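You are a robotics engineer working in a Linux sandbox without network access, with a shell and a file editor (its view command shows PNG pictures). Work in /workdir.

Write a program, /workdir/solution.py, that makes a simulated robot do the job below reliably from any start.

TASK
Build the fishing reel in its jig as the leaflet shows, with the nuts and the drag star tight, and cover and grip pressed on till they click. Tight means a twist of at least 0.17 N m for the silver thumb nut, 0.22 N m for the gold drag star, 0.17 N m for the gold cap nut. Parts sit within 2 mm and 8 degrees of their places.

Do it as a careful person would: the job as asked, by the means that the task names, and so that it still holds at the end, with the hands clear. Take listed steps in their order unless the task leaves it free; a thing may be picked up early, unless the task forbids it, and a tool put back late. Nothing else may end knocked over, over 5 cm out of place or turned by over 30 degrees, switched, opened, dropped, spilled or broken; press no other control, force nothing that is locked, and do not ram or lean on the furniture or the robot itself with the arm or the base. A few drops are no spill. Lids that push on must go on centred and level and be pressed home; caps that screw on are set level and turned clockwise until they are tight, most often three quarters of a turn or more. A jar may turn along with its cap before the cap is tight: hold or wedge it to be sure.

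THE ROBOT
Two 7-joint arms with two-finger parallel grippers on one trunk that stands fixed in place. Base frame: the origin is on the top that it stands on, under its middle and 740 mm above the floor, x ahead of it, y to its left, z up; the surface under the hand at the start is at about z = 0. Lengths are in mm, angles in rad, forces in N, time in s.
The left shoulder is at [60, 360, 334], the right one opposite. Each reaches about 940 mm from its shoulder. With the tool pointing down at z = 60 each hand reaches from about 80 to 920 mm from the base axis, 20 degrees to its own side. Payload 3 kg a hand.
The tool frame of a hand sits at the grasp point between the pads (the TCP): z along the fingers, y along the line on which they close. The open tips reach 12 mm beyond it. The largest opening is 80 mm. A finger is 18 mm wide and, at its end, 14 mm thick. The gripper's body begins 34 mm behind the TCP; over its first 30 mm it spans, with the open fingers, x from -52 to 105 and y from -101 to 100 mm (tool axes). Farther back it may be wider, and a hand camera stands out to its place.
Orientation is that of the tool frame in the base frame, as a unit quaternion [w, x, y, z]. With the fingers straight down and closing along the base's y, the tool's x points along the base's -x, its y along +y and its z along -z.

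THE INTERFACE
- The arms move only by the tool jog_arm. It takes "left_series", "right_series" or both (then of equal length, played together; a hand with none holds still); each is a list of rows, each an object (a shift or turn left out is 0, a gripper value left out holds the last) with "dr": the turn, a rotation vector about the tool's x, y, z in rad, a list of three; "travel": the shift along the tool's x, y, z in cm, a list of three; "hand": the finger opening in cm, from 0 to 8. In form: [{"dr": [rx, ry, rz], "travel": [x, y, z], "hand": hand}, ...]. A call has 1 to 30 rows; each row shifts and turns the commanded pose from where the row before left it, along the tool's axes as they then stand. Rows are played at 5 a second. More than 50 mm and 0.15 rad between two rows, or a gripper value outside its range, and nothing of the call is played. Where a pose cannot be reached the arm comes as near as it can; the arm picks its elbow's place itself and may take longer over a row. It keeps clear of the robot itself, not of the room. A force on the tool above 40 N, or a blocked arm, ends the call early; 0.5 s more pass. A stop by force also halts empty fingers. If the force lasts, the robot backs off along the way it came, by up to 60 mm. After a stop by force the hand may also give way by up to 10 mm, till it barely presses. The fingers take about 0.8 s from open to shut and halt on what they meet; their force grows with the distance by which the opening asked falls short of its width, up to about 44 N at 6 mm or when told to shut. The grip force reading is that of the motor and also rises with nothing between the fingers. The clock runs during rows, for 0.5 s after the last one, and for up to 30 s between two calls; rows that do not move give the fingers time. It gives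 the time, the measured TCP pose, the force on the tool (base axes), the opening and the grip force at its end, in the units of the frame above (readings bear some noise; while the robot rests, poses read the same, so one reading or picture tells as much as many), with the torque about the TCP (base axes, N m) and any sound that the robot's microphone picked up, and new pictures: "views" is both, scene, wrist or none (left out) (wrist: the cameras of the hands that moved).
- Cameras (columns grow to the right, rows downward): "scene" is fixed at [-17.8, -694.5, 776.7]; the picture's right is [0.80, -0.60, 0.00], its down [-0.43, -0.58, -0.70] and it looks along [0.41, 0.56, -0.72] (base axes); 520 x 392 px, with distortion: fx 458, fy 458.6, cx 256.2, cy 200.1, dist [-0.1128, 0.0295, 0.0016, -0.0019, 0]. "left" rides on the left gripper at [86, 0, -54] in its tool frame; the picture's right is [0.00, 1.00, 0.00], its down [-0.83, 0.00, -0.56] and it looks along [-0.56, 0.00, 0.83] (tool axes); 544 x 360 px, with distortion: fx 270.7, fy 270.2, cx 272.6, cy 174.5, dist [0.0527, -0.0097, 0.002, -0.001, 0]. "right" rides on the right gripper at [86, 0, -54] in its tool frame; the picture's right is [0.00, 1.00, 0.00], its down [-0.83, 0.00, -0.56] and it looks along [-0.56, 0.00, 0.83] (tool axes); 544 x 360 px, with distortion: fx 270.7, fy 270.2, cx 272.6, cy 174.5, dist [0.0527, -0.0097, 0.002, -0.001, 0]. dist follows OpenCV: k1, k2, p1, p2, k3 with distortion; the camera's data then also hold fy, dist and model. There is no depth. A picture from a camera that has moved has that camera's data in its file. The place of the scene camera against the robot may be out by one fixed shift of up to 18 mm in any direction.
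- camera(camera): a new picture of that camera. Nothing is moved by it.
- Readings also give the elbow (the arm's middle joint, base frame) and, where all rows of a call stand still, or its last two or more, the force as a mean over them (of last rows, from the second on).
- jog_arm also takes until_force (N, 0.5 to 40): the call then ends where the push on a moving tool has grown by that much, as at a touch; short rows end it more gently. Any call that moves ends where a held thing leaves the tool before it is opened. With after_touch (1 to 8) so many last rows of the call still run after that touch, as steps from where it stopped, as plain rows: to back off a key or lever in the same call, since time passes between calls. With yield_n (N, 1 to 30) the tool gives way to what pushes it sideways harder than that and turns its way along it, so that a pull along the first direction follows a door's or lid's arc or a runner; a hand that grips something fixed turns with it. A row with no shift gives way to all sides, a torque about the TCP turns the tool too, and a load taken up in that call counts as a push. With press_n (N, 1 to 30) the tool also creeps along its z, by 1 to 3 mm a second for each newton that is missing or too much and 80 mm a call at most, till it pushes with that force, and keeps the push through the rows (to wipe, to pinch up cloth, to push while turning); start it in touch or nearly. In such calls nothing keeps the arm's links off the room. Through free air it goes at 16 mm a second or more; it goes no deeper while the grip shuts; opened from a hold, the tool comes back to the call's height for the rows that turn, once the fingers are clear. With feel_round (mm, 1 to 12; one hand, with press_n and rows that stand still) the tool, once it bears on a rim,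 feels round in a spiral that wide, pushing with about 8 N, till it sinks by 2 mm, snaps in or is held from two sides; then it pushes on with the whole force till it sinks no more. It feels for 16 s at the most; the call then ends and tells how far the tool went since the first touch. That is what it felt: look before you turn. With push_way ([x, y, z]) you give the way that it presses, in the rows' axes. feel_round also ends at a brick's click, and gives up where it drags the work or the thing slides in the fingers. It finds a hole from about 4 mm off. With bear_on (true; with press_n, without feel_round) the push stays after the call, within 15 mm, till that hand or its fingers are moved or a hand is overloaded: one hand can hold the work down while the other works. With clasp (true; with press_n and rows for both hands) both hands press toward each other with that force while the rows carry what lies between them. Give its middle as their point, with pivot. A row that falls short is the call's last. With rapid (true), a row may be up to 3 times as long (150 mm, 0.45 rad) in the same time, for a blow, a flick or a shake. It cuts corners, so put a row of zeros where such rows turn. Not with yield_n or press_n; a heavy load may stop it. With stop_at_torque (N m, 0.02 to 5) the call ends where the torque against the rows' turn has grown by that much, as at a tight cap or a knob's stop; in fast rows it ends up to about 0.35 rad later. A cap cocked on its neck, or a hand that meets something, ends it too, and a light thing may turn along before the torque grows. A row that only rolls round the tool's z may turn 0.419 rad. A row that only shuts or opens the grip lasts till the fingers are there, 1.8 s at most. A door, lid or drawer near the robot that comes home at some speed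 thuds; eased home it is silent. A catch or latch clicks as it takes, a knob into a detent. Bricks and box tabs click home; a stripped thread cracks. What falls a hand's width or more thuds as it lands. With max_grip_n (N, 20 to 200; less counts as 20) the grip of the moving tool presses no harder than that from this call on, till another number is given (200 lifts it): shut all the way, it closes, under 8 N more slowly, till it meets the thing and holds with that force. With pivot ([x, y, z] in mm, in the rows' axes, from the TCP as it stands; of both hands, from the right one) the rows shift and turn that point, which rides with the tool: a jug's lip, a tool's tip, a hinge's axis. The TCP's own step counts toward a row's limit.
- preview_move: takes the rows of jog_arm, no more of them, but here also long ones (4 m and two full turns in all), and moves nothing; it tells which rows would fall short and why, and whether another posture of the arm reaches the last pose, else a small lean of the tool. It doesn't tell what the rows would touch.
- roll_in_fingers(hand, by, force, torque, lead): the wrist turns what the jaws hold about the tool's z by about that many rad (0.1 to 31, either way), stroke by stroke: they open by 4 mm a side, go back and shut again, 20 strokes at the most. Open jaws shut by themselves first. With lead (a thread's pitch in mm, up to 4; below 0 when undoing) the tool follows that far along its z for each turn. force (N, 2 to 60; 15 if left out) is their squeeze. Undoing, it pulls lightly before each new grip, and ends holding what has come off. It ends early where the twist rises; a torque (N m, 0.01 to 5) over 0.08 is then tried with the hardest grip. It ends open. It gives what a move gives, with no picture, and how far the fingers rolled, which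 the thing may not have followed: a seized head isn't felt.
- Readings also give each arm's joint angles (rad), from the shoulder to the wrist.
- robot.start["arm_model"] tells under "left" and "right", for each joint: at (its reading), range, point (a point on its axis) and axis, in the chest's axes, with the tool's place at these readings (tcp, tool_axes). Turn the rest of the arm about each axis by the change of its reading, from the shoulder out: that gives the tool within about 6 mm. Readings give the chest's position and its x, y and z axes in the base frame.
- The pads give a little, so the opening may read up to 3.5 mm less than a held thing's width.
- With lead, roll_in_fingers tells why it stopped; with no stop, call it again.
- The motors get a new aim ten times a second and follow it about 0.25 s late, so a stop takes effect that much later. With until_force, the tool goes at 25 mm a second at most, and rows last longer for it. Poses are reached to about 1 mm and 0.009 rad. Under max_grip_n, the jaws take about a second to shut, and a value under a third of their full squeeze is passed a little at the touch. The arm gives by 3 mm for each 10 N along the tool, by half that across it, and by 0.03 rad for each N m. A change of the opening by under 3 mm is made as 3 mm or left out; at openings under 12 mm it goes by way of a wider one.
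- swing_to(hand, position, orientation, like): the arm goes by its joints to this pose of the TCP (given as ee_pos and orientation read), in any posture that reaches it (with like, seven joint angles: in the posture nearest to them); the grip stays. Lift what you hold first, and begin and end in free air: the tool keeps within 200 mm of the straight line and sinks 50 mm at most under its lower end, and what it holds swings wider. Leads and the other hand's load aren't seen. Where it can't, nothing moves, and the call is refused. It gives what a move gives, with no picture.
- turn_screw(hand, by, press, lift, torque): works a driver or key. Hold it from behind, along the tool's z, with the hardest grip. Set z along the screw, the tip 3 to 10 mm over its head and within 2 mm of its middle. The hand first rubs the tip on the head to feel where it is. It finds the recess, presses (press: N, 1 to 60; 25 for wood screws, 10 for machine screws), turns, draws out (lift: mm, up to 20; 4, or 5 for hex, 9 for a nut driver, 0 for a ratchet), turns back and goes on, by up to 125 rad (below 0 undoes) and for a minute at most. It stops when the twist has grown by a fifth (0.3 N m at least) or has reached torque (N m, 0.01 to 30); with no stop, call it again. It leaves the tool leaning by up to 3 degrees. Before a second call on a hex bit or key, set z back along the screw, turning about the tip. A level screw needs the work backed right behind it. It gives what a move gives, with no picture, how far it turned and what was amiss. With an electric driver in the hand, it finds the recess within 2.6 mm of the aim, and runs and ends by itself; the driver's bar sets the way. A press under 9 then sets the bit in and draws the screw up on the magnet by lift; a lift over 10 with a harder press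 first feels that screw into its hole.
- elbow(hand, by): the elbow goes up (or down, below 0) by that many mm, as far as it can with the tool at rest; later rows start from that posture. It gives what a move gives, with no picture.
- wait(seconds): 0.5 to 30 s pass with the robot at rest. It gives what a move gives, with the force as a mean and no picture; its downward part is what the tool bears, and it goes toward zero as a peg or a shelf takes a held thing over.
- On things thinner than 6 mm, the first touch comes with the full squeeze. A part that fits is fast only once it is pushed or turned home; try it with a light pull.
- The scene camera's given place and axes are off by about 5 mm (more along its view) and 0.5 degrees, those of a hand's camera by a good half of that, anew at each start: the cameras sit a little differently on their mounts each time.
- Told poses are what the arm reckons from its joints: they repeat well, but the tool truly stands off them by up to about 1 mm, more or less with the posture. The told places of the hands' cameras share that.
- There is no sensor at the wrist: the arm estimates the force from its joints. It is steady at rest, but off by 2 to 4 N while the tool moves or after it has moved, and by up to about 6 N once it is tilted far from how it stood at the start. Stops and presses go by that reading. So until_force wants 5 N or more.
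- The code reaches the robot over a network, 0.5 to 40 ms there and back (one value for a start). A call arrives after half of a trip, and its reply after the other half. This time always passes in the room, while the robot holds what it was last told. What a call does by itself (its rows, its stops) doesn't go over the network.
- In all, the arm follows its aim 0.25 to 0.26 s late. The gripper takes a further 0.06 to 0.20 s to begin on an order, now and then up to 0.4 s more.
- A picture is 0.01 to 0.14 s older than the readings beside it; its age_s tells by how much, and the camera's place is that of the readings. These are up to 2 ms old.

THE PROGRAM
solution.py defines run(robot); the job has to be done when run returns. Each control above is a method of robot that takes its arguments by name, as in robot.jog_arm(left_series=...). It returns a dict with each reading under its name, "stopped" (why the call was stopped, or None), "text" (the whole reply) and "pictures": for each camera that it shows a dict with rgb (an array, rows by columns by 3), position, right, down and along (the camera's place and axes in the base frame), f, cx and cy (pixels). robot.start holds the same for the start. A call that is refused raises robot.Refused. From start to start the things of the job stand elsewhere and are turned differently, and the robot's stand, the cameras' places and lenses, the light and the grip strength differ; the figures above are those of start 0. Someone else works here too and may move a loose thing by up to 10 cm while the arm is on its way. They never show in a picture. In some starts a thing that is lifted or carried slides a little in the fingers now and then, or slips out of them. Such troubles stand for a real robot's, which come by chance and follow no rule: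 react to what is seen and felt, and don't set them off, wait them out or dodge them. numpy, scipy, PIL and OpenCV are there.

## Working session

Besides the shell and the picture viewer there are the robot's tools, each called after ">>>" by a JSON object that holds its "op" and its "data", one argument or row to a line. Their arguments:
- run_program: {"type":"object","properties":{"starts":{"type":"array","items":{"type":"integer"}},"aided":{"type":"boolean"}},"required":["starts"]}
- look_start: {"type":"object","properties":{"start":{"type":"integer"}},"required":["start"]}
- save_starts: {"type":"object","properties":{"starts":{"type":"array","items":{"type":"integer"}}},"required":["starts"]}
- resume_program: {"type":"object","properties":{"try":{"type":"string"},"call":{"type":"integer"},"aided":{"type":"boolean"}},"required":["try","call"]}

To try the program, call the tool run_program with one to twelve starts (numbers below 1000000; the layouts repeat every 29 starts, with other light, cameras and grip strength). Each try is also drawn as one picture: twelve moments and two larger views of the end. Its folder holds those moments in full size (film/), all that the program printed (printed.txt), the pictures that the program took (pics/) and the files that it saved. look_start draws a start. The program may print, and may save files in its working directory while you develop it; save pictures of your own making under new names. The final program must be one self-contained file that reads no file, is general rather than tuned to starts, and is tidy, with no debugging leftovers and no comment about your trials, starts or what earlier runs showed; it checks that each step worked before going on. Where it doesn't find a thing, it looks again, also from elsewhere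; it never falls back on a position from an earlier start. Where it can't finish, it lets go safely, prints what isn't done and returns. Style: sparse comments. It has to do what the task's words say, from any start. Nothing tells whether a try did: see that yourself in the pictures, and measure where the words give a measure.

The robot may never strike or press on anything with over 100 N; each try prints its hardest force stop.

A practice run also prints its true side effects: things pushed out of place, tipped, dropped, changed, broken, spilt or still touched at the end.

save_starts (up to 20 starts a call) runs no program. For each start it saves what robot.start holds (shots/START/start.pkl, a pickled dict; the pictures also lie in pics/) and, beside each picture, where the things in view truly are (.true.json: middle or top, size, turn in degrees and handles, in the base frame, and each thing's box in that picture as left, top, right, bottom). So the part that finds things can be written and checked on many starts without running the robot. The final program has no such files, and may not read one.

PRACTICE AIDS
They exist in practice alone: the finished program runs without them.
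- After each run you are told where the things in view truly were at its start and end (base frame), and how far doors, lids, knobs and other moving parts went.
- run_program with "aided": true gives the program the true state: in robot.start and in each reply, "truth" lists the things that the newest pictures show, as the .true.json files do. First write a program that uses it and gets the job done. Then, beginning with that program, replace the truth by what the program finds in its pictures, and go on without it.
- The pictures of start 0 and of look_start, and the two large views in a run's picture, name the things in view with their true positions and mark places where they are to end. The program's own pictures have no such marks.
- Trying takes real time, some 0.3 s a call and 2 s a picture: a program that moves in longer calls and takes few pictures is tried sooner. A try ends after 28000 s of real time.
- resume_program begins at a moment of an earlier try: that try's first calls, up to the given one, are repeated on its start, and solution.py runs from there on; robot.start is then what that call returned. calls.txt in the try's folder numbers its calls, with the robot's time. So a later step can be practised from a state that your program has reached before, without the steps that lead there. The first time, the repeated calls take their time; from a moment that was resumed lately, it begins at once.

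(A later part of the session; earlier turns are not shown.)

```bash
cd /workdir; cat dev/plan.py dev/arm.py; cat /tmp/t108.py
```

```text
Plan = namedtuple("Plan", "cost arm width gap pick pick_joints goal place_joints drop hold")
RISES = np.array([0, 3, 6, 10, 14, 18, 23, 28, 34, 41, 50, 62, 76, 92, 110.0])
HOVER, STROKE = 45.0, deg(72)


@cache
def holds_of(kind, site, lean):
    """The site's frames, and the ways to set the leaning pads on it: cost, tool pose, and the frames that allow it."""
    frames = pose([*site.at, 0]) @ spin(deg(site.azimuths))
    offsets = lattice(np.arange(-9, 10, 3), [0], np.arange(site.low - 10, site.high + 13, 1.5)).reshape(-1, 3)
    tools = pose(offsets, turn(Y * deg(lean)) @ DOWN)
    line = into_tools(tools, np.arange(site.low + 0.25, site.high, 0.5)[:, None] * Z)
    touch = (np.abs(line[..., 0]) < 7.5) & (np.abs(line[..., 2] - 2) < 9.6)
    share = np.minimum(touch.sum(1) / 2 / min(site.high - site.low, 15), 1)
    middle = (line * touch[..., None]).sum(1) / np.maximum(touch.sum(1), 1)[:, None]
    costs = site.cost + 3 * (1 - share) + 0.08 * np.abs(middle[:, 0]) + 0.04 * np.abs(middle[:, 2] - 2)
    holds = []
    for i in sorted(np.flatnonzero(share > 0.4), key=lambda i: costs[i]):
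        fits = hand_distance(into_tools(frames @ tools[i], shape_of(kind).shell), site.width + 4).min(1) > 1.4
        holds += [(costs[i], tools[i], fits)] * bool(fits.any())
    return frames, holds


def downs_of(part):
    """Ways for a part to rest: as usual, else on its side."""
    sides = [down for down in part.shape.rests if abs(down @ usual_down(part.kind)) < 0.5]
    return usual_down(part.kind), *[down if part.kind in SPINS else unit(down * [1, 0, 1]) for down in sides[:1]]


def squeeze_cost(room, over):
    return np.where((room > 0.8) & (over > 0.3), 0.5 * np.maximum(0, 4 - room) ** 1.5 + np.maximum(0, 2 - over), np.inf)


class Planner:
    """Finds an arm and a hold with which a part can be both picked up and set down."""

    def __init__(self, arms, room):
        self.arms, self.room = arms, room

    def reach(self, arm, tools, rise, roll=0.0):
        """Postures for the tool poses from which the arm can rise and roll on, and their costs."""
        flat = tools.reshape(-1, 4, 4)
        q, cost = np.zeros((len(flat), 7)), np.full(len(flat), np.inf)
        stretch = np.linalg.norm(flat[:, :3, 3] - arm.chain.point[0], axis=1)
        ok = (flat[:, 2, 2] < -0.4) & (stretch < 900)
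        if ok.any():
            q[ok], cost[ok] = arm.postures(flat[ok])
        cost += np.maximum(0, stretch - 600) / 200
        for turning in range(1 + bool(roll)):
            ok = np.isfinite(cost)
            if ok.any():
                there, slack = arm.chain.rolled(q[ok], roll) if turning else arm.chain.solve(shifted(flat[ok], Z * rise), q[ok], rounds=16)
                fine = (slack > 0.05 + 0.25 * turning) & (arm.link_room(there, arm.other.home) > 2)
                cost[ok] += np.where(fine, 4 * np.maximum(0, 0.25 - slack), np.inf)
        return q.reshape(*tools.shape[:-2], 7), cost.reshape(tools.shape[:-2])

    def swept(self, tools, gap, points, rises):
        """The cost of each tool pose at each rise, for a hand that comes straight down to it."""
        room, over = self.room.hand_room(shifted(tools[:, None], rises[:, None] * Z).reshape(-1, 4, 4), gap, points, 6.0)
        room = np.minimum.accumulate(room.reshape(len(tools), -1)[:, ::-1], 1)[:, ::-1]
        return squeeze_cost(room, over.reshape(room.shape))

    def pick_costs(self, tools, width, part, others):
        gaps = np.minimum(width + np.array([14, 7]), 80)
        costs = [self.swept(tools, gap, np.vstack([others, part.points]), np.array([0, 12, 27, HOVER]))[:, 0] for gap in gaps]
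        shut = self.swept(tools, width, others, np.zeros(1))[:, 0]
        return np.min(costs, 0) + shut / 2, gaps[np.argmin(costs, 0)]

    def place_costs(self, tools, width, others, drop, roll, limit=np.inf):
        gap, costs = min(width + 6, 80), np.full((len(tools), len(RISES)), np.inf)
        ok = self.swept(tools, gap, others, RISES[RISES <= drop][-1:])[:, 0] < limit
        if ok.any():
            costs[ok] = self.swept(tools[ok], gap, others, RISES) + np.where(RISES <= drop, 0.06 * RISES, np.inf)
            for angle in np.linspace(0, roll, 4)[1:] if roll else ():
                costs[ok, 0] = np.maximum(costs[ok, 0], self.swept(tools[ok] @ spin(angle), gap, others, RISES[:1])[:, 0])
        return costs.min(1), RISES[costs.argmin(1)]

    def plan(self, part, goals, lean=0, drop=0, rise=HOVER, roll=0.0, limit=np.inf, prices=0.0):
        """The best way to bring the part to one of the goals, or None."""
        uphill = np.arctan2(part.pose[2, 1], part.pose[2, 0]) * (part.kind not in SPINS)
        starts, best = part.pose @ spin(uphill) @ twins(part.kind), None
        others = self.room.points([part])
        ends = [others[cKDTree(places[:, :3, 3]).query(others)[0] < 260] for places in (starts, goals)]
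        leans = [0] if roll else (-8, *range(-180, 180, 15))
        for price, site, slant in sorted((site.cost + abs(slant - lean) / 20, site, slant) for site in SITES[part.kind] for slant in leans):
            frames = pose([*site.at, 0]) @ spin(deg(site.azimuths))
            sides = [places[:, None] @ frames for places in (starts, goals)]
            rough = [side @ pose(Z * site.high, turn(Y * deg(slant)) @ DOWN) for side in sides]
            if price >= limit or not ((rough[0][..., 2, 2] < -0.4).any(0) & (rough[1][..., 2, 2] < -0.4).any(0)).any():
                continue
            picks = np.array([self.reach(arm, rough[0], HOVER)[1] for arm in self.arms])
            if np.isinf(picks).all():
                continue
            later, places = map(np.array, zip(*(self.reach(arm, rough[1], rise, roll) for arm in self.arms)))
            places += np.reshape(prices, (-1, 1))
            for cost, hold, fits in holds_of(part.kind, site, slant)[1]:
                cost += price - site.cost
                if roll and hold[0, 3]:
                    continue
                up, down = costs = picks + np.where(fits, 0, np.inf), places.copy()
                gap, fall = np.zeros(up.shape[1:]), np.zeros(down.shape[1:])
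                for k in np.argsort([np.isfinite(side).sum() for side in costs]):
                    least = (cost + costs[k] + costs[1 - k].min(1, keepdims=True)).min(0)
                    use = least < limit
                    costs[k][:, ~use], tools = np.inf, sides[k][use] @ hold
                    if use.any():
                        if k:
                            extra, fall[use] = self.place_costs(tools, site.width, ends[1], drop, roll, limit - least[use])
                        else:
                            extra, gap[use] = self.pick_costs(tools, site.width, part, ends[0])
                        costs[k][:, use] += extra
                totals = cost + up.min(1) + down.min(1)
                a, f = np.unravel_index(totals.argmin(), totals.shape)
                if totals[a, f] < limit:
                    s, g = up[a, :, f].argmin(), down[a, :, f].argmin()
                    q, check = self.reach(self.arms[a], sides[0][s, f] @ hold, HOVER)
                    if check < picks[a, s, f] + 2:
                        best = Plan(totals[a, f], self.arms[a], site.width, gap[s, f], sides[0][s, f] @ hold, q,
                                    goals[g], later[a][g, f], fall[g, f], frames[f] @ hold)
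                        limit = best.cost - 0.15
                    else:
                        picks[a, s, f] += 1
        return best

    def spots(self, part, down, count=3):
        """Level free places in good reach of both arms."""
        cells = lattice(np.arange(150, 520, 15), self.room.jig.pose[1, 3] + np.arange(-360, 361, 15), [0]).reshape(-1, 3)
        size = np.linalg.norm((part.shape.corners - part.shape.middle) @ align(down, -Z)[:2].T, axis=1).max() + 8
        cells[:, 2] = self.room.floor(cells, size)
        points = self.room.points([part])
        free = cKDTree(points[points[:, 2] < 110, :2]).query(cells[:, :2])[0] - size
        reach = np.array([np.linalg.norm((cells - arm.chain.point[0])[:, :2], axis=1) for arm in self.arms])
        worth = np.minimum(free, 60) - 0.3 * np.maximum(0, 350 - reach.min(0)) - 0.05 * np.maximum(0, reach.max(0) - 550)
        worth -= 30 * (np.linalg.norm((cells - part.middle)[:, :2], axis=1) < 70) * (part.pose[2, :3] @ down < -0.99)
        worth[(cells[:, 2] != self.room.floor(cells, -size)) | (cells[:, 2] > 10) | (free < 10)] = -np.inf
        spots = []
        while len(spots) < count and np.isfinite(worth).any():
            spots.append(cells[worth.argmax()])
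            worth[np.linalg.norm(cells - spots[-1], axis=1) < 90] = -np.inf
        return np.reshape(spots, (-1, 3))

    def rest_goals(self, part, down):
        """Poses in which to let the part go, and their prices: one that is turned far may fall the last of the way."""
        stance, shape, tips = pose(rot=align(down, -Z)), part.shape, [np.zeros(3)]
        corners = apply(stance, shape.corners - shape.centroid)
        feet = corners[corners[:, 2] < corners[:, 2].min() + 0.3]
        for way in (X, -X, Y, -Y)[:(2 + 2 * (part.kind in SPINS)) * int(abs(tilt_of(part.pose) - tilt_of(stance)) > 0.7)]:
            tips.append(np.cross(Z, way) * min(0.55 * np.arctan2((feet @ way).max(), -feet[0, 2]), deg(25)))
        alike = np.eye(4)[None] if abs(down[2]) > 0.9 or part.kind in SPINS else twins(part.kind, 2)
        rots = (spin(deg(np.arange(0, 360, 30)))[:, None, None] @ pose(rot=turn(tips))[:, None] @ stance @ alike).reshape(-1, 4, 4)
        lift = rots[:, :3, :3] @ shape.middle * [-1, -1, 0] - from_tools(rots, shape.corners)[..., 2:].min(1) * Z
        goals = shifted(rots, self.spots(part, down)[:, None] + lift).reshape(-1, 4, 4)
        prices = 1.5 * (np.arange(len(goals) // len(alike)) % len(tips) > 0) + RANDOM.random(len(goals) // len(alike))
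        if len(alike) > 1:
            righting = goals @ pose(shape.middle + 6 * X, turn(Y * deg(60)) @ DOWN)
            costs = np.array([self.reach(arm, righting, HOVER)[1] for arm in self.arms]).reshape(2, len(prices), len(alike))
            prices += np.minimum(costs.min(2), 5).sum(0) + np.minimum(costs.min((0, 2)), 10)
        return goals, np.repeat(prices, len(alike))

    def put_down(self, arm):
        """A free place for what the arm holds, and the posture for it."""
        part, others = arm.load, self.room.points()
        for down in (*downs_of(part), max(part.shape.rests, key=lambda d: -(arm.tool @ arm.load_pose)[2, :3] @ d)):
            goals, prices = self.rest_goals(part, down)
            tools = goals @ inv(arm.load_pose)
            q, cost = self.reach(arm, tools, HOVER)
            ok = np.isfinite(cost)
            if ok.any():
                cost[ok] += self.place_costs(tools[ok], arm.gap, others, 3, 0)[0] + 0.1 * np.linalg.norm(q[ok] - arm.joints, axis=1)
                best = (cost + prices).argmin()
                if np.isfinite(cost[best]):
                    return goals[best], q[best]
        raise Cramped(f"there is no place to put the {part.kind} down")
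CLUTTER, GENTLE = 110.0, 20


class Trouble(Exception):
    """A step did not go as planned."""


class Refusal(Trouble):
    """The robot turned a call down and did not move."""


class Cramped(Trouble):
    """There is no way to do it with the usual margins."""


class Arm:
    def __init__(self, robot, readings, hand, room):
        self.robot, self.readings, self.hand, self.room = robot, readings, hand, room
        self.side = 1 if hand == "left" else -1
        self.chain = Chain(readings["arm_model"][hand], np.array(readings["chest position"]), readings["chest axes"])
        self.aim = self.tool
        self.mount, self.white = np.eye(4), white_of(readings["pictures"][hand])
        room.trunk.append(Thing("arm base", pose(self.chain.point[0] * [1, 1, 0])))
        self.other = self.load = self.load_pose = self.load_seen = self.load_gap = self.load_down = None
        self.shut, self.clicks, self.shunned, self.daring = False, 0, [], 0
        rests = [pose([x, y * self.side, z], DOWN) for x, y, z in ((320, 360, 660), (390, 330, 380), (330, 40, 380))]
        self.rests = self.chain.solve(np.array(rests), swivel=0.0)[0]
        self.home = self.rests[0]

    def read(self, name):
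        return np.array(self.readings[f"{self.hand}_{name}"])

    @property
    def tool(self):
        return pose(self.read("ee_pos"), Rotation.from_quat(self.read("orientation"), scalar_first=True).as_matrix())

    @property
    def joints(self):
        return self.read("joint angles")

    @property
    def gap(self):
        return float(self.read("finger_gap"))

    @property
    def parked(self):
        return np.abs(self.joints - self.home).max() < 0.15

    def call(self, name, **arguments):
        try:
            reply = getattr(self.robot, name)(**arguments)
        except self.robot.Refused as refusal:
            raise Refusal(f"{name} was refused: {refusal}") from None
        self.readings.update(reply)
        self.clicks += any(sound in str(reply.get("heard")) for sound in ("snap", "click"))
        return reply

    def look(self):
        picture = self.call("camera", camera=self.hand)["pictures"][self.hand]
        view = View(picture, self.hand, self.tool, self.gap, self.mount, self.white)
        clouds = [apply(self.tool, cloud) for cloud in finger_clouds(self.gap)] + [apply(self.other.tool, BODY_CORNERS)]
        for arm, count in ((self, 13), (self.other, 19)):
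            _, balls, radii = link_balls(arm.chain, arm.joints)
            clouds += [ball + radius * OUTLOOKS[::5] for ball, radius in zip(balls[0, 1:count], radii[1:])]
        for cloud in clouds:
            view.cover(view.bare, cloud, 3)
        return view

    def path(self, goals, step, twist):
        poses = [self.aim]
        for goal in goals:
            at = poses[-1]
            shift, rot = goal[:3, 3] - at[:3, 3], rotvec(at[:3, :3].T @ goal[:3, :3])
            n = int(max(1, np.ceil(np.linalg.norm(shift) / step - 0.01), np.ceil(np.linalg.norm(rot) / twist)))
            share = np.arange(1, n + 1)[:, None] / n
            poses += list(pose(at[:3, 3] + share * shift, at[:3, :3] @ turn(share * rot)))
        return np.array(poses)

    def jog(self, *goals, step=30.0, twist=0.14, **options):
        """Straight moves through the goals; the reply tells whether they were stopped."""
        poses = self.path(goals, step, twist)
        frames = poses @ pose(options.get("pivot", (0, 0, 0)))
        rows = [{"dr": rotvec(move[:3, :3]).tolist(), "travel": (move[:3, 3] / 10).tolist()} for move in inv(frames[:-1]) @ frames[1:]]
        for i in range(0, len(rows), 30):
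            reply = self.call("jog_arm", **{f"{self.hand}_series": rows[i:i + 30]}, **options)
            short = "out of reach" in reply["text"]
            if reply["stopped"] or short:
                poses = self.path(goals, 0.2, 0.003)
                poses = poses[[np.linalg.norm((poses - self.tool)[:, :3] * [60, 60, 60, 1], axis=(1, 2)).argmin()]]
                break
        self.aim = poses[-1]
        if short or "measured" in (reply["stopped"] or "") or np.linalg.norm((self.aim - self.tool)[:3, 3]) > 15:
            self.aim = self.tool
        self.mind_load()
        return reply

    def move(self, *goals, **options):
        reply = self.jog(*goals, **options)
        if reply["stopped"] or np.linalg.norm(self.tool[:3, 3] - goals[-1][:3, 3]) > 4:
            raise Trouble(f"the {self.hand} arm did not get through: {reply['stopped'] or 'out of reach'}")

    def grip(self, gap, force=GENTLE):
        self.call("jog_arm", **{f"{self.hand}_series": [{"hand": float(np.clip(gap, 0, 80)) / 10}]}, max_grip_n=force)
        self.shut = gap == 0

    @property
    def lost_load(self):
        return bool(self.load) and self.gap < self.load_gap - 2

    def mind_load(self):
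        if self.lost_load:
            raise Trouble(f"the {self.load.kind} slipped out")

    def link_room(self, q, beside):
        """Distance of the arm from the walls and tall things, and from where the robot would stop it for its own sake."""
        tools, balls, radii = link_balls(self.chain, q)
        moving, size, tall = balls[:, 6:], radii[6:], self.room.points([self.load])
        room = np.minimum(self.room.wall_distance(moving) - np.repeat([22, 7], [7, 6]) + self.daring / 2, moving[..., 2] - 15)
        room = np.minimum(room, cKDTree(tall[tall[:, 2] > 40]).query(moving, distance_upper_bound=150)[0]) - size
        far_tool, far, far_radii = link_balls(self.other.chain, beside)
        far = np.vstack([far[0], apply(far_tool[0], np.array([[0, -65, -70], [0, 65, -70], [85, 0, -65], [0, 0, -20]]))])
        far_radii = np.r_[far_radii, 58, 58, 32, 55]
        own = [(np.linalg.norm(balls[:, 13:, None] - balls[:, None, :7], axis=3) - radii[13:, None] - radii[:7]).min(2) - 30,
               (np.linalg.norm(moving[:, :, None] - far, axis=3) - size[:, None] - far_radii).min(2) - 15,
               hand_distance(into_tools(tools, balls[:, :11]), self.gap) - radii[:11] - np.repeat([22, 0], [3, 8]),
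               hand_distance(into_tools(tools, far), self.gap) - far_radii - 26]
        return np.minimum(room.min(1), np.hstack(own).min(1) + self.daring)

    def postures(self, goals, swivels=(0.0, 0.6, -0.6, 1.2, -1.2)):
        """A posture for each tool pose, and its cost (infinite where there is none)."""
        best, cost = np.zeros((len(goals), 7)), np.full(len(goals), np.inf)
        for swivel in swivels:
            todo = np.flatnonzero(cost > 0.3 + abs(swivel) / 2)
            if not len(todo):
                break
            q, slack = self.chain.solve(goals[todo], swivel=swivel)
            room = self.link_room(q, self.other.home)
            new = abs(swivel) / 2 + 6 * np.maximum(0, 0.25 - slack) + np.maximum(0, 25 - room) / 12
            new += np.maximum(0, 300 - np.linalg.norm((goals[todo, :3, 3] - self.chain.point[0])[:, :2], axis=1)) / 50
            new += sum(8 * (np.abs(q - bad)[:, :6].max(1) < 0.3) for bad in self.shunned)
            new[(slack < 0.04) | (room < 2)] = np.inf
            better = new < cost[todo]
            best[todo[better]], cost[todo[better]] = q[better], new[better]
        return best, cost

    def tool_room(self, tools):
        """Distance of the hand and its load from the things on the bench."""
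        points = self.room.points([self.load])
        room = np.minimum(*self.room.hand_room(tools, self.gap, points))
        if self.load:
            held = from_tools(tools @ self.load_pose, self.load.shape.shell[::3])
            room = np.minimum(room, cKDTree(points).query(held, distance_upper_bound=30)[0].min(1) - 2)
            room = np.minimum(room, np.minimum(held[..., 2] - self.room.floor(held, 3), self.room.wall_distance(held)).min(1))
        return room

    def free_room(self, q, beside):
        return np.minimum(self.tool_room(self.chain.forward(q)[0]), self.link_room(q, beside) + 8)

    def waypoints(self, q, count):
        """Postures above and behind this one, and so many random ones round it."""
        tool = self.chain.forward(q)[0][0]
        out = unit((tool[:3, 3] - self.chain.point[0]) * [1, 1, 0])
        shifts = [up * Z + far * out for up, far in product((50, 130, 230), (-50, 0, 60, 140))]
        shifts += [-50 * tool[:3, 2], -130 * tool[:3, 2], *RANDOM.normal(40 * Z, 50, (count, 3))]
        found, slack = self.chain.solve(shifted(tool, np.array(shifts)), q, rounds=25)
        bent = q + (self.rests[1] - q) * RANDOM.random((count, 1)) * 0.6 + RANDOM.normal(0, 0.3, (count, 7))
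        return np.vstack([found[slack > 0.03], bent[self.chain.slack(bent).min(1) > 0.1]])

    def route(self, goal):
        """Postures between which the arm can swing clear of everything, ending with the goal."""
        for count, margin in ((0, 15), (30, 15), (60, 10)):
            nodes = np.vstack([self.joints, goal, self.rests, self.waypoints(self.joints, count), self.waypoints(goal, count)])
            room = self.free_room(nodes, self.other.joints)
            keep = (room > margin - 3) | (np.arange(len(nodes)) < 2)
            path = self.connect(nodes[keep], room[keep] - 3, margin)
            if path:
                return nodes[keep][path[1:]]
        raise Cramped(f"the {self.hand} arm has no free way")

    def connect(self, nodes, room, margin):
        """The shortest free chain of nodes from the first to the second; only close to a node may it be as tight as there."""
        tools = self.chain.forward(nodes)[0]
        lowest = from_tools(tools @ self.load_pose, self.load.shape.corners)[..., 2].min(1) if self.load else np.inf
        depth = np.clip(CLUTTER - np.minimum(tools[:, 2, 3] - 15, lowest), 0, 30)
        across = np.linalg.norm(tools[:, None, :2, 3] - tools[:, :2, 3], axis=2)
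        length, checked = np.linalg.norm(nodes[:, None] - nodes, axis=2) + 0.6 + across * (depth[:, None] + depth) / 2500, set()
        for _ in range(250):
            total, before = dijkstra(length, indices=0, return_predecessors=True)
            if np.isinf(total[1]):
                break
            path = [1]
            while path[0]:
                path.insert(0, before[path[0]])
            for a, b in set(zip(path, path[1:])) - checked:
                n = int(4 + np.linalg.norm(tools[a, :3, 3] - tools[b, :3, 3]) / 12 + np.abs(nodes[a] - nodes[b]).max() * 10)
                need = np.minimum(((np.arange(n)[:, None] * [1, -1] + [0, n - 1]) * 1.5 + room[[a, b]]).min(1), margin)
                if (self.free_room(np.linspace(nodes[a], nodes[b], n), self.other.joints) < need).any():
                    length[a, b] = length[b, a] = 0
                else:
                    checked.add((a, b))
            if checked.issuperset(zip(path, path[1:])):
                return path
        return None

    def travel(self, q, tool=None):
        """Swing to the posture; one that cannot be got to is shunned from then on."""
        self.shunned.append(q)
        if not any(self.follow(self.route(q), tool) for _ in range(4)):
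            raise Trouble(f"the {self.hand} arm does not keep to its way")
        self.shunned.pop()

    def follow(self, nodes, tool):
        """Go through the postures in short swings; False if the robot bends the arm otherwise on the way."""
        stops = [self.joints]
        for node in nodes:
            stops += list(np.linspace(stops[-1], node, int(np.abs(node - stops[-1])[:6].max() / 0.9) + 2)[1:])
        for last, stop in zip(stops, stops[1:]):
            if np.abs(np.subtract(*link_balls(self.chain, [self.joints, last])[1])).max() > 40:
                return False
            way = self.chain.forward(np.linspace(self.joints, stop, 6)[1:])[0]
            if tool is not None and stop is stops[-1]:
                way[-1] = tool
            try:
                self.swing(way[-1], stop)
            except Refusal:
                self.move(*way)
        return True

    def swing(self, goal, q):
        reply = self.call("swing_to", hand=self.hand, position=goal[:3, 3].tolist(), like=q.tolist(),
                          orientation=Rotation.from_matrix(goal[:3, :3]).as_quat(scalar_first=True).tolist())
        self.aim = self.tool if reply["stopped"] else goal
        if reply["stopped"]:
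            raise Trouble(f"the {self.hand} arm was stopped: {reply['stopped']}")
        self.mind_load()

    def park(self):
        if not self.parked:
            self.travel(self.home)
import sys,re; sys.argv=['x']
exec(open('/workdir/dev/show.py').read())
for r in sorted(glob.glob('/workdir/runs/03[245]_*')):
    out=[]; hp=None
    for f in sorted(glob.glob(r+'/shots_1[5678]_*.pkl')):
        step=int(os.path.basename(f)[6:8])
        for s in pickle.load(open(f,'rb')):
            T={NAMES.get(t['name']):t for t in s['truth'] or []}
            hp=T.get('head plate',hp)
            c=T.get('crank')
            if c and c['centre'][2]>140 and hp and np.linalg.norm(np.subtract(c['centre'],hp['centre'])[:2])<10:
                o=f"{step}{s['notes'][-1][0][:2] if s['notes'] else ''}:{c['yaw']-hp['yaw']:.0f}/t{c['tilt']}(h{hp['yaw']+90:.0f})"
                if o not in out[-1:]: out.append(o)
    print(r[-11:],*out)
```

```bash
cd /workdir; python3 /tmp/t108.py 2>&1 | tail -22; ls runs/035_start63 | head -70; ls runs/035_start63/film
```

```text
032_start30 16ho:0/t0(h-3) 16he:0/t0(h-3) 16ch:1/t11(h-3) 17in:1/t11(h-3) 17pi:1/t11(h-3) 17he:1/t11(h-3) 17ho:1/t11(h-3) 17he:1/t11(h-3) 17ch:-2/t0(h-4) 18in:-2/t0(h-4) 18pi:-2/t0(h-4) 18he:-2/t0(h-4) 18ho:-2/t0(h-4) 18he:-2/t0(h-4) 18ch:-2/t0(h-4)
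032_start32 16ho:0/t0(h-3) 16he:0/t0(h-3) 16ch:1/t14(h-3) 17in:1/t14(h-3) 17pi:1/t14(h-3) 17he:1/t14(h-3) 17ho:1/t14(h-3) 17he:1/t14(h-3) 17:-4/t9(h-24)
032_start33 16ho:0/t2(h-3) 16he:0/t1(h-3) 16ch:0/t11(h-3) 17in:0/t11(h-3) 17pi:0/t11(h-3) 17he:0/t11(h-3) 17ho:0/t11(h-3) 17he:0/t11(h-3) 17ch:-3/t0(h0) 17he:-3/t0(h0) 17ch:-2/t0(h-3) 18in:-2/t0(h-3) 18pi:-2/t0(h-3) 18he:-2/t0(h-3) 18ho:-2/t0(h-3) 18he:-2/t0(h-3) 18ch:-2/t0(h-3)
032_start35 16ho:0/t1(h-3) 16he:0/t1(h-3) 16ch:0/t15(h-3) 17in:0/t15(h-3) 17pi:0/t15(h-3) 17he:0/t15(h-3) 17ho:0/t15(h-3) 17he:0/t15(h-3) 17ch:-2/t0(h-3) 18in:-2/t0(h-3) 18pi:-2/t0(h-3) 18he:-2/t0(h-3) 18ho:-2/t0(h-3) 18he:-2/t0(h-3) 18ch:-2/t0(h-3)
032_start36 16ho:-1/t1(h-3) 16he:-1/t1(h-3) 16ch:-2/t14(h-3) 17in:-2/t14(h-3) 17pi:-2/t14(h-3) 17he:-2/t14(h-3) 17ho:-2/t14(h-3) 17he:-2/t14(h-3)
032_start39 16ho:0/t0(h-3) 16he:0/t0(h-3) 16ch:-1/t12(h-3) 17in:-1/t12(h-3) 17pi:-1/t12(h-3) 17he:-1/t12(h-3) 17ho:-1/t12(h-3) 17he:-1/t12(h-3) 17ch:-2/t0(h-3) 18in:-2/t0(h-3) 18pi:-2/t0(h-3) 18he:-2/t0(h-3) 18ho:-2/t0(h-3) 18he:-2/t0(h-3) 18ch:-2/t0(h-3)
034_start41 16ho:1/t0(h-4) 16he:1/t0(h-4) 16ch:0/t11(h-4) 17in:0/t11(h-4) 17pi:0/t11(h-4) 17he:0/t11(h-4) 17ho:0/t11(h-4) 17he:0/t11(h-4) 17ch:-2/t0(h-4) 18in:-2/t0(h-4) 18pi:-2/t0(h-4) 18he:-2/t0(h-4) 18ho:-2/t0(h-4) 18he:-2/t0(h-4) 18ch:-2/t0(h-3) 18:-2/t0(h-3) 18in:-2/t0(h-3) 18pi:-2/t0(h-3) 18he:-2/t0(h-3) 18in:-2/t0(h-3) 18pi:-2/t0(h-3) 18he:-2/t0(h-3) 18ho:-2/t0(h-3) 18he:-2/t0(h-3) 18ch:-2/t0(h-3)
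034_start42 16ho:180/t0(h-3) 16he:180/t0(h-3) 16ho:-1/t0(h-3) 16he:0/t0(h-3) 16ch:0/t15(h-3) 17in:0/t15(h-3) 17pi:0/t15(h-3) 17he:0/t15(h-3) 17in:0/t15(h-3) 17pi:0/t15(h-3) 17he:0/t15(h-3) 17ho:0/t15(h-3) 17he:0/t15(h-3) 17ch:-2/t0(h-3) 18in:-2/t0(h-3) 18pi:-2/t0(h-3) 18he:-2/t0(h-3) 18in:-2/t0(h-3) 18pi:-2/t0(h-3) 18he:-2/t0(h-3) 18ho:-2/t0(h-3) 18he:-2/t0(h-3) 18in:-2/t0(h-3) 18pi:-2/t0(h-3) 18he:-2/t0(h-3) 18ho:-2/t0(h-3) 18he:-2/t0(h-3) 18ch:-2/t0(h-3) 18:-2/t0(h-3) 18in:-2/t0(h-3) 18pi:-2/t0(h-3) 18he:-2/t0(h-3) 18in:-2/t0(h-3) 18pi:-2/t0(h-3) 18he:-2/t0(h-3) 18ho:-2/t0(h-3) 18he:-2/t0(h-3) 18in:-2/t0(h-3) 18pi:-2/t0(h-3) 18he:-2/t0(h-3) 18in:-2/t0(h-3) 18pi:-2/t0(h-3) 18he:-2/t0(h-3) 18in:-2/t0(h-3) 18pi:-2/t0(h-3) 18he:-2/t0(h-3) 18in:-2/t0(h-3) 18pi:-2/t0(h-3) 18he:-2/t0(h-3) 18in:-2/t0(h-3) 18pi:-2/t0(h-3) 18he:-2/t0(h-3) 18in:-2/t0(h-3) 18pi:-2/t0(h-3) 18he:-2/t0(h-3) 18ho:-2/t0(h-3) 18he:-2/t0(h-3) 18ch:-2/t0(h-3)
034_start44
034_start46 16ho:0/t0(h-3) 16he:0/t0(h-3) 16ch:1/t13(h-3) 17in:1/t13(h-3) 17pi:1/t13(h-3) 17he:1/t13(h-3) 17in:1/t13(h-3) 17pi:1/t13(h-3) 17he:1/t13(h-3) 17in:1/t13(h-3) 17pi:1/t13(h-3) 17he:1/t13(h-3) 17in:1/t13(h-3) 17pi:1/t13(h-3) 17he:1/t13(h-3) 17in:1/t13(h-3) 17pi:1/t13(h-3) 17he:1/t13(h-3) 17ho:1/t13(h-3) 17he:1/t13(h-3) 17ch:-3/t0(h-3) 18in:-3/t0(h-3) 18pi:-3/t0(h-3) 18he:-3/t0(h-3) 18ho:-3/t0(h-3) 18he:-3/t0(h-3) 18ch:-3/t0(h-3)
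034_start47 16ho:180/t5(h-3) 16he:180/t5(h-3) 16ho:0/t0(h-3) 16he:0/t0(h-3) 16ch:1/t15(h-3) 17in:1/t15(h-3) 17pi:1/t15(h-3) 17he:1/t15(h-3) 17ho:1/t15(h-3) 17he:1/t15(h-3) 17ch:-2/t0(h-3) 18in:-2/t0(h-3) 18pi:-2/t0(h-3) 18he:-2/t0(h-3) 18in:-2/t0(h-3) 18pi:-2/t0(h-3) 18he:-2/t0(h-3) 18ho:-2/t0(h-3) 18he:-2/t0(h-3) 18ch:-2/t0(h-3)
034_start72 16ho:0/t0(h-3) 16he:0/t0(h-3) 16ch:-2/t13(h-3) 17in:-2/t13(h-3) 17pi:-2/t13(h-3) 17he:-2/t13(h-3) 17in:-2/t13(h-3) 17pi:-2/t13(h-3) 17he:-2/t13(h-3) 17ho:-2/t13(h-3) 17he:-2/t13(h-3) 17ch:-2/t0(h-3) 18in:-2/t0(h-3) 18pi:-2/t0(h-3) 18he:-2/t0(h-3) 18ho:-2/t0(h-3) 18he:-2/t0(h-3) 18ch:-2/t0(h-3)
034_start74
035_start32 16ho:-1/t0(h-3) 16he:0/t0(h-3) 16ch:2/t14(h-3) 17in:2/t14(h-3) 17pi:2/t14(h-3) 17:2/t14(h-3) 17ho:2/t14(h-3) 17he:2/t14(h-3) 17ch:0/t0(h-3) 18in:0/t0(h-3) 18pi:0/t0(h-3) 18:0/t0(h-3) 18ho:0/t0(h-3) 18he:0/t0(h-3) 18ch:0/t0(h-3)
035_start36 16ho:0/t1(h-3) 16he:0/t1(h-3) 16ch:-3/t15(h-3) 16:0/t13(h-3) 16ch:0/t12(h-3) 17in:0/t12(h-3) 17pi:0/t12(h-3) 17:0/t12(h-3) 17ho:0/t12(h-3) 17he:0/t12(h-3) 17ch:0/t0(h-3) 18in:0/t0(h-3) 18pi:0/t0(h-3) 18:0/t0(h-3) 18ho:0/t0(h-3) 18he:0/t0(h-3) 18ch:0/t0(h-3)
035_start44 16ho:0/t0(h-3) 16he:0/t0(h-3) 16ch:0/t11(h-3) 17in:0/t11(h-3) 17pi:0/t11(h-3) 17:0/t11(h-3) 17ho:0/t11(h-3) 17he:0/t11(h-3) 17ch:-2/t0(h-3) 18in:-2/t0(h-3) 18pi:-2/t0(h-3) 18:-2/t0(h-3) 18ho:-2/t0(h-3) 18he:-2/t0(h-3) 18ch:-2/t0(h-3)
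035_start58 16ho:1/t1(h-3) 16he:1/t1(h-3) 16ch:-2/t15(h-3) 17in:-2/t15(h-3) 17pi:-2/t15(h-3) 17:-2/t15(h-3) 17he:-2/t15(h-3) 17in:-2/t15(h-3) 17pi:-2/t15(h-3) 17:-2/t15(h-3) 17ho:-2/t15(h-3) 17he:-2/t15(h-3) 17ch:-3/t0(h-3) 18go:-3/t0(h-3) 18:-3/t0(h-3) 18go:-3/t0(h-3) 18:-3/t0(h-3) 18go:-3/t0(h-3) 18:-3/t0(h-3) 18go:-3/t0(h-3) 18:-3/t0(h-3)
035_start63 16ho:0/t0(h-2) 16he:0/t0(h-2) 16ch:1/t12(h-2) 17in:1/t12(h-2) 17pi:1/t12(h-2) 17:1/t12(h-2) 17ho:1/t12(h-2) 17he:1/t12(h-2) 17ch:-2/t0(h-3) 18in:-2/t0(h-3) 18pi:-2/t0(h-3) 18:-2/t0(h-3) 18ho:-2/t0(h-3) 18he:-2/t0(h-3) 18ch:-2/t0(h-3)
035_start66 16ho:0/t0(h-3) 16he:0/t0(h-3) 16ch:2/t14(h-3) 17in:2/t14(h-3) 17pi:2/t14(h-3) 17:2/t14(h-3) 17ho:2/t14(h-3) 17he:2/t14(h-3) 17ch:-1/t0(h-3) 18in:-1/t0(h-3) 18pi:-1/t0(h-3) 18:-1/t0(h-3) 18ho:-1/t0(h-3) 18he:-1/t0(h-3) 18ch:-1/t0(h-3)
035_start74 16ho:0/t0(h-3) 16he:0/t0(h-3) 16ch:-1/t12(h-3) 17in:-1/t12(h-3) 17pi:-1/t12(h-3) 17:-1/t12(h-3) 17ho:-1/t12(h-3) 17he:-1/t12(h-3) 17ch:0/t0(h-3) 18in:0/t0(h-3) 18pi:0/t0(h-3) 18:0/t0(h-3) 18ho:0/t0(h-3) 18he:0/t0(h-3) 18ch:1/t0(h-3)
calls.txt
film
film.png
log.txt
pics
printed.txt
shots_00_000.pkl
shots_00_036.pkl
shots_01_046.pkl
shots_02_072.pkl
shots_03_090.pkl
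shots_04_100.pkl
shots_05_110.pkl
shots_06_121.pkl
shots_07_143.pkl
shots_08_161.pkl
shots_09_175.pkl
shots_10_186.pkl
shots_11_196.pkl
shots_12_215.pkl
shots_13_225.pkl
shots_14_236.pkl
shots_15_246.pkl
shots_16_256.pkl
shots_17_267.pkl
shots_18_277.pkl
solution.py
state_0089.pkl
state_0131.pkl
state_0218.pkl
state_0292.pkl
state_0328.pkl
state_0362.pkl
state_0400.pkl
state_0623.pkl
state_0837.pkl
state_0891.pkl
state_0930.pkl
state_0964.pkl
state_1033.pkl
state_1067.pkl
state_1108.pkl
state_1164.pkl
state_1271.pkl
state_1309.pkl
state_1423.pkl
state_1485.pkl
trace.txt
00_0s.png
01_79s.png
02_134s.png
03_258s.png
04_354s.png
05_599s.png
06_831s.png
07_1203s.png
08_1406s.png
09_1738s.png
10_2031s.png
11_2437s.png
```

```bash
cd /workdir; cat dev/devlib.py dev/devrun.py dev/exp.py; cat dev/bench.py
```

```text
import pickle, time, traceback, glob, os, sys
np.set_printoptions(suppress=True, precision=2, legacy='1.25', linewidth=200)
NAMES={'brass spool bush':'bush','green braid spool':'spool','reel foot':'foot','frame pillar':'pillar','reel head plate':'head plate','steel pinion':'pinion','brass main gear':'gear','black drag washer':'black washer','steel drag washer':'steel washer','flanged drag sleeve':'sleeve','crank arm':'crank','silver thumb nut':'nut','black gear cover':'cover','gold drag star':'star','gold cap nut':'cap','black crank grip':'grip','reel tail plate':'tail plate'}
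DEV=dict(n=0,step=0,shots=[],t0=time.time(),calls=0,time=0)
def _fmt(a):
    if isinstance(a,(float,np.floating)): return f'{a:.2f}'
    if isinstance(a,(list,tuple)): return '('+' '.join(map(_fmt,a))+')'
    if isinstance(a,np.ndarray): return _fmt(a.tolist())
    return str(a)
def log(*a): open('log.txt','a').write(f"[{DEV['calls']}] "+' '.join(map(_fmt,a))+'\n')
def truth(kind,jig): return [(t['centre']-jig[:3,3],t['size']) for t in DEV['last'].get('truth') or [] if NAMES.get(t['name'])==kind and np.linalg.norm((t['centre']-jig[:3,3])[:2])<70]
def heard(reply): return {k:v for k,v in reply.items() if not k.startswith(('left','right','chest','stopped','time_s','text','pictures','truth'))} or ''
def yaws(kind,arm): return [(t['centre'],t['yaw'],t['tilt']) for t in DEV.get('truth') or [] if NAMES.get(t['name'])==kind and np.linalg.norm((t['centre']-arm.tool[:3,3]))<60]
_call=Arm.call
def _c(self,name,**kw):
    try: r=_call(self,name,**kw)
    except Trouble as e:
        open('trace.txt','a').write(f"  refused {self.hand} {name} {_fmt(kw.get('position',''))} like {_fmt(kw.get('like',''))} from {_fmt(self.joints)} {e}\n"); raise
    DEV['calls']+=1; DEV['last']=r; DEV['truth']=r.get('truth') or DEV.get('truth')
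    if name!='camera':
        o={k:(len(v) if k.endswith('series') else _fmt(v)) for k,v in kw.items() if k not in('hand','orientation')}
        open('trace.txt','a').write(f"{DEV['calls']} {r.get('time_s')} {self.hand} {name} {o} -> {_fmt(self.tool[:3,3])} q {_fmt(self.joints)} F {_fmt(self.read('contact_force'))} gap {self.gap} {heard(r)} {(r['stopped'] or '')[:110]}\n")
    if r.get('stopped') and ('limit' in r['stopped'] or 'block' in r['stopped']): log('!! FORCE',DEV['calls'],self.hand,name,r['stopped'][:120])
    return r
Arm.call=_c
_look=Arm.look
def _rec(self):
    v=_look(self); p=dict(DEV['last']['pictures'][self.hand]); v.raw=p['rgb']; v.n=DEV['n']; DEV['n']+=1
    DEV['shots'].append(dict(p,n=v.n,hand=self.hand,tool=v.tool,gap=v.gap,mount=self.mount.copy(),white=self.white,bare=np.packbits(v.bare),truth=DEV['last'].get('truth'),notes=[],load=self.load and (self.load.kind,self.load_pose))); v.rec=DEV['shots'][-1]
    return v
Arm.look=_rec
def note(view,tag,things): view.rec['notes'].append((tag,[(t.kind,t.pose.copy()) for t in things]))
def flush():
    if DEV['shots']: pickle.dump(DEV['shots'],open(f"shots_{DEV['step']:02d}_{DEV['shots'][0]['n']:03d}.pkl",'wb')); DEV['shots']=[]
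def off_truth(thing,tool=None):
    k={'frame':'head plate'}.get(thing.kind,thing.kind); T=[t for t in DEV.get('truth') or [] if NAMES.get(t['name'])==k]
    if not T: return '-'
    t=min(T,key=lambda t:np.linalg.norm(t['centre']-thing.middle)); d=t['centre']-thing.middle
    return '<'+' '.join(f'{x:.1f}' for x in (d if tool is None else d@tool[:3,:3]))+f" y{t['yaw']} t{t['tilt']}>"
def peek(arm,kind,do):
    if not do or not DEV.get('truth'): return ''
    arm.call('camera',camera=arm.hand); return yaws(kind,arm)
def checkpoint(bench):
    import resource
    bench.arms[0].call('wait',seconds=0.5)
    rd=bench.arms[0].readings; room=bench.room; T=lambda ts:[(t.kind,t.pose) for t in ts]
    st=dict(step=DEV['step'],calls=DEV['calls'],n=DEV['n'],rd={k:v for k,v in rd.items() if k!='pictures'},jig=room.jig.pose,leaflet=room.leaflet.pose,boards=T(room.boards),parts=T(room.parts),built=T(room.built),mat=room.mat,missing=bench.missing,
            arms=[(a.mount,a.white,a.aim) for a in bench.arms],tag='step')
    pickle.dump(st,open(f"state_{DEV['calls']:04d}.pkl",'wb')); log('== STEP',DEV['step'],STEPS[min(DEV['step'],18)].kind,'t',rd['time_s'],'real',time.time()-DEV['t0'],'cpu',time.process_time(),'MB',resource.getrusage(0).ru_maxrss//1000)
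def bench_of(robot,st,start={}):
    class R:
        Refused=getattr(robot,'Refused',Exception)
        def __getattr__(s,k): return getattr(robot,k)
    R.start=dict({**st['rd'],**start},pictures={h:dict(rgb=np.full((360,544,3),99,np.uint8)) for h in('left','right')})
    bench=make_bench(R()); room=bench.room; U=lambda ts:[Thing(k,p) for k,p,*_ in ts]
    room.jig,room.leaflet,room.boards,room.parts,room.built,room.mat=Thing('jig',st['jig']),Thing('leaflet',st['leaflet']),U(st['boards']),U(st['parts']),U(st['built']),st['mat']; bench.missing=st['missing']
    if not any(t.kind=='tail plate' for t in room.built): room.built=[Thing('tail plate',st['jig'])]+[Thing('frame',t.pose) if t.kind=='head plate' else t for t in room.built]
    for a,(m,w,aim,*_) in zip(bench.arms,st['arms']): a.mount,a.white,a.aim=m,w,aim
    return bench
def restore(robot):
    here=os.path.basename(os.getcwd()); pat='*start'+here.split('start')[1] if 'start' in here else '*'
    S=[pickle.load(open(f,'rb')) for f in sorted(glob.glob(f'/workdir/runs/{pat}/state_*.pkl'),key=os.path.getmtime)[::-1][:1500]]
    st=min(S,key=lambda s:abs(s['rd']['time_s']-robot.start['time_s'])/50+sum(np.abs(np.array(s['rd'][k])-robot.start[k]).sum() for k in ('left_joint angles','right_joint angles') if k in robot.start))
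    DEV.update(step=st['step'],calls=st['calls'],n=st['n']); log('resumed',st['step'],st['calls'],st['rd']['time_s'],robot.start.get('time_s'),os.getcwd())
    return bench_of(robot,st,{k:v for k,v in robot.start.items() if k!='pictures'})
LAST=19
def run(robot):
    bench=None
    try:
        if robot.start.get('time_s',1)>0: bench=restore(robot)
        else:
            bench=make_bench(robot); bench.learn(); flush()
            log('mat',bench.room.mat,'jig',bench.room.jig.pose[:2,3],'missing',bench.missing,os.getcwd())
        while DEV['step']<LAST:
            checkpoint(bench); Fitting(STEPS[DEV['step']],bench).complete(); flush(); DEV['step']+=1
        checkpoint(bench)
    except Exception: log(traceback.format_exc())
    flush(); print('end at step',DEV['step'])
    for a in bench.arms: retire(a)
    log('END',DEV['step'],time.time()-DEV['t0'])
def run(robot):
    bench=make_bench(robot); a=bench.arms[1]
    print([ (x.hand,x.chain.low[6],x.chain.high[6],x.chain.forward(x.joints)[2][0,6]) for x in bench.arms])
    def show(tag,r):
        print(tag,'yaw',np.degrees(yaw_of(a.tool)),a.tool[:3,3],a.joints,'stopped',r['stopped'],[k for k in r if not k.startswith(('left','right'))]); print('   ',[l for l in r['text'].split('\n') if not l.startswith(('left_','right_','chest','truth'))][:4])
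    J=lambda rows,**k:a.call('jog_arm',right_series=rows,**k)
    show('roll',J([{'dr':[0,0,0.41]}]*14,rapid=True,pivot=[0,0,0]))
    show('zero',J([{'dr':[0,0,0.0]}]*2))
    show('back',J([{'dr':[0,0,-0.41]}]*4,rapid=True,pivot=[0,0,0]))
    show('roll plain',J([{'dr':[0,0,0.41]}]*8))
    show('back',J([{'dr':[0,0,-0.41]}]*6,rapid=True,pivot=[0,0,0]))
    show('up',J([{'travel':[0,0,-4.5]}]*20))
    show('down',J([{'travel':[0,0,4.5]}]*4))
class Bench:
    """Keeps track of where things are."""

    def __init__(self, arms, room):
        self.arms, self.room, self.scout = arms, room, Scout(arms, room)
        self.missing = LARGE + SMALL

    def overview(self, shift):
        views = []
        for arm in self.arms:
            for x, y, headings in ((310, 230, [0, 20, -20]), (430, 300, [90, -90, 180])):
                tools = view_poses(np.array([x + shift, arm.side * (y + shift), 0.0]), [480, 430], [10, 0], headings)
                for tool, q in list(zip(*self.scout.stances(arm, tools, (0.0,))[:2]))[:1]:
                    views += self.scout.look_from(arm, tool, q)
        return views

    def find_fixtures(self, views):
        room, (x, y) = self.room, self.room.jig.pose[:2, 3]
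        for view in views:
            view.screen([room.jig, *room.trunk])
        room.boards = [find_fixture(kind, x + np.arange(-90, 220, 15), y + side * np.arange(180, 400, 15), (-10, 0, 10), views)
                       for kind, side in (("left board", 1), ("right board", -1))]
        room.leaflet = find_fixture("leaflet", x + np.arange(100, 330, 15), y + np.arange(-200, 200, 15), (-8, 0, 8), views,
                                    pose(rot=turn(X * np.pi / 2)))
        for view in views:
            view.screen([room.jig, room.leaflet, *room.trunk])
        room.mat = find_mat(views, room.jig.pose[:3, 3])

    def learn(self):
        room, views = self.room, []
        for arm in self.arms:
            arm.jog(shifted(arm.tool, Z * max(0, 400 - arm.tool[2, 3])))
        for arm in sorted(self.arms, key=lambda a: a.side * a.tool[1, 3]):
            arm.park()
        for shift in (0, -50, 50):
            views += self.overview(shift)
            room.jig = find_fixture("jig", range(150, 480, 12), range(-250, 350, 12), (0, 30, 60), views)
            if quality(room.jig, views)[0] > 0.45:
                break
        else:
            raise Trouble("the jig is not to be seen")
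        self.find_fixtures(views)
        for arm in self.arms:
            close = []
            for distance, slope in [(190, 35), (190, 35), (180, 10), (260, 45), (190, 35), (230, 25), (200, 45), (200, 20)]:
                close += self.scout.look_at(room.jig.pose[:3, 3] + 60 * Z, distance, close, slope, [arm], [room.jig])
                if len(close) >= 5 and calibrate(room.jig, close) > 0.3:
                    break
            else:
                raise Trouble("the jig does not look as it should")
        self.find_fixtures(views)
        room.built.append(Thing("tail plate", room.jig.pose))
        self.search()

    def claim(self, views):
        """Look for the missing parts in these pictures."""
        for _ in range(3 if views else 0):
            for kinds in [[kind] for kind in LARGE if kind in self.missing] + [[kind for kind in self.missing if kind in SMALL]]:
                for part in find_parts(kinds, views, self.room) if kinds else ():
                    self.keep(part, self.room.parts)
                    log("  found", part.kind, part.middle, np.degrees(tilt_of(part.pose)), part.score, off_truth(part))  #D

    def search(self, kind=None):
        """Look all over the bench for a missing part, or for all of them; at last without trusting what was known."""
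        for offset in (0, 40, 20):
            if kind in self.missing if kind else self.missing:
                log("  survey for", kind, self.missing)  #D
                views = self.scout.survey(offset=offset)
                for part in list(self.room.parts) if kind and offset == 20 else ():
                    self.lose(part)
                self.claim(views)
        if kind in self.missing:
            self.room.voids.clear()

    def look_round(self, place):
        views = []
        for _ in range(3):
            views += self.scout.look_at([*place[:2], 10], 300, views, 20)
        self.claim(views)

    def lose(self, part):
        self.room.remove(part)
        self.missing.append(part.kind)

    def keep(self, part, group):
        self.missing.remove(part.kind)
        group.append(part)

    def shown(self, thing, views):
        for view in views:
            view.screen(self.room.things([thing]), thing)
        return quality(thing, views)

    def review(self, views, target):
        """Follow any neighbour of the target that these pictures show to have been moved."""
        for part in [p for p in self.room.parts if p is not target and np.linalg.norm(p.middle - target.middle) < 130]:
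            if self.shown(part, views)[1] > 0.7 and vanished(part, views):
                self.lose(part)
                for found in find_parts([part.kind], views, self.room):
                    log("  review", part.kind, part.middle, found.middle)  #D
                    if 10 < np.linalg.norm(found.middle - part.middle) < 120 and quality(found, views)[0] > 0.35:
                        self.keep(found, self.room.parts)
                        raise Trouble(f"the {part.kind} was moved")
                self.keep(part, self.room.parts)

    def inspect(self, part):
        """Find the part afresh in close pictures, and return them; none if it is not there."""
        views = []
        for slope in (40, 15, 40)[:2 + (self.room.plain_floor(part, part) is None or tilt_of(part.pose) > 0.1)]:
            views += self.scout.look_at(part.middle, 150 + part.shape.radius, views, slope, without=[part])
        self.lose(part)
        for found in find_parts([part.kind], views, self.room, part.middle) if views else ():
            self.shown(found, views)
            found = right_way_round(settle(found, views, self.room), views, self.room)
            if sharpness(part.shape, found.pose, views) > 0.08:
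                part.pose = found.pose
                self.keep(part, self.room.parts)
                self.review(views, part)
                return views
        for view in views: note(view, "gone", [part])  #D
        log("  gone", part.kind, part.middle, off_truth(part))  #D
        return []

    def stereo(self, arm, tool, q, target, without=()):
        """Two pictures of the target with the hand turned alike: one from aside, then one from the tool pose."""
        shifts = lattice(range(-75, 76, 25), range(-75, 76, 25), [10, 40, 80, 120]).reshape(-1, 3)
        tools = shifted(tool, np.vstack([np.zeros(3), shifts]))
        joints, slack = arm.chain.solve(tools, q, rounds=20)
        ways = unit(from_tools(tools, CAMERA[None])[:, 0] - target)
        rim = target + np.vstack([14 * np.eye(3), -14 * np.eye(3)[:2]])
        screens = [t for t in self.room.things(without) if np.linalg.norm(t.middle - target) < 120 + t.shape.radius]
        worth = np.minimum(np.arccos(np.clip(ways @ ways[0], -1, 1)), 0.55) + 0.3 * ways[:, 2]
        worth += self.scout.sees(arm, joints, tools, rim, screens).mean(1) - np.linalg.norm(tools[:, :3, 3] - target, axis=1) / 600
        worth[(slack < 0.05) | (arm.free_room(joints, arm.other.home) < 18)] = -np.inf
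        views = self.scout.look_from(arm, tools[worth.argmax()], joints[worth.argmax()]) if worth.max() > -np.inf else []
        arm.other.park()
        arm.travel(joints[0], tool)
        return views + [arm.look()]
```

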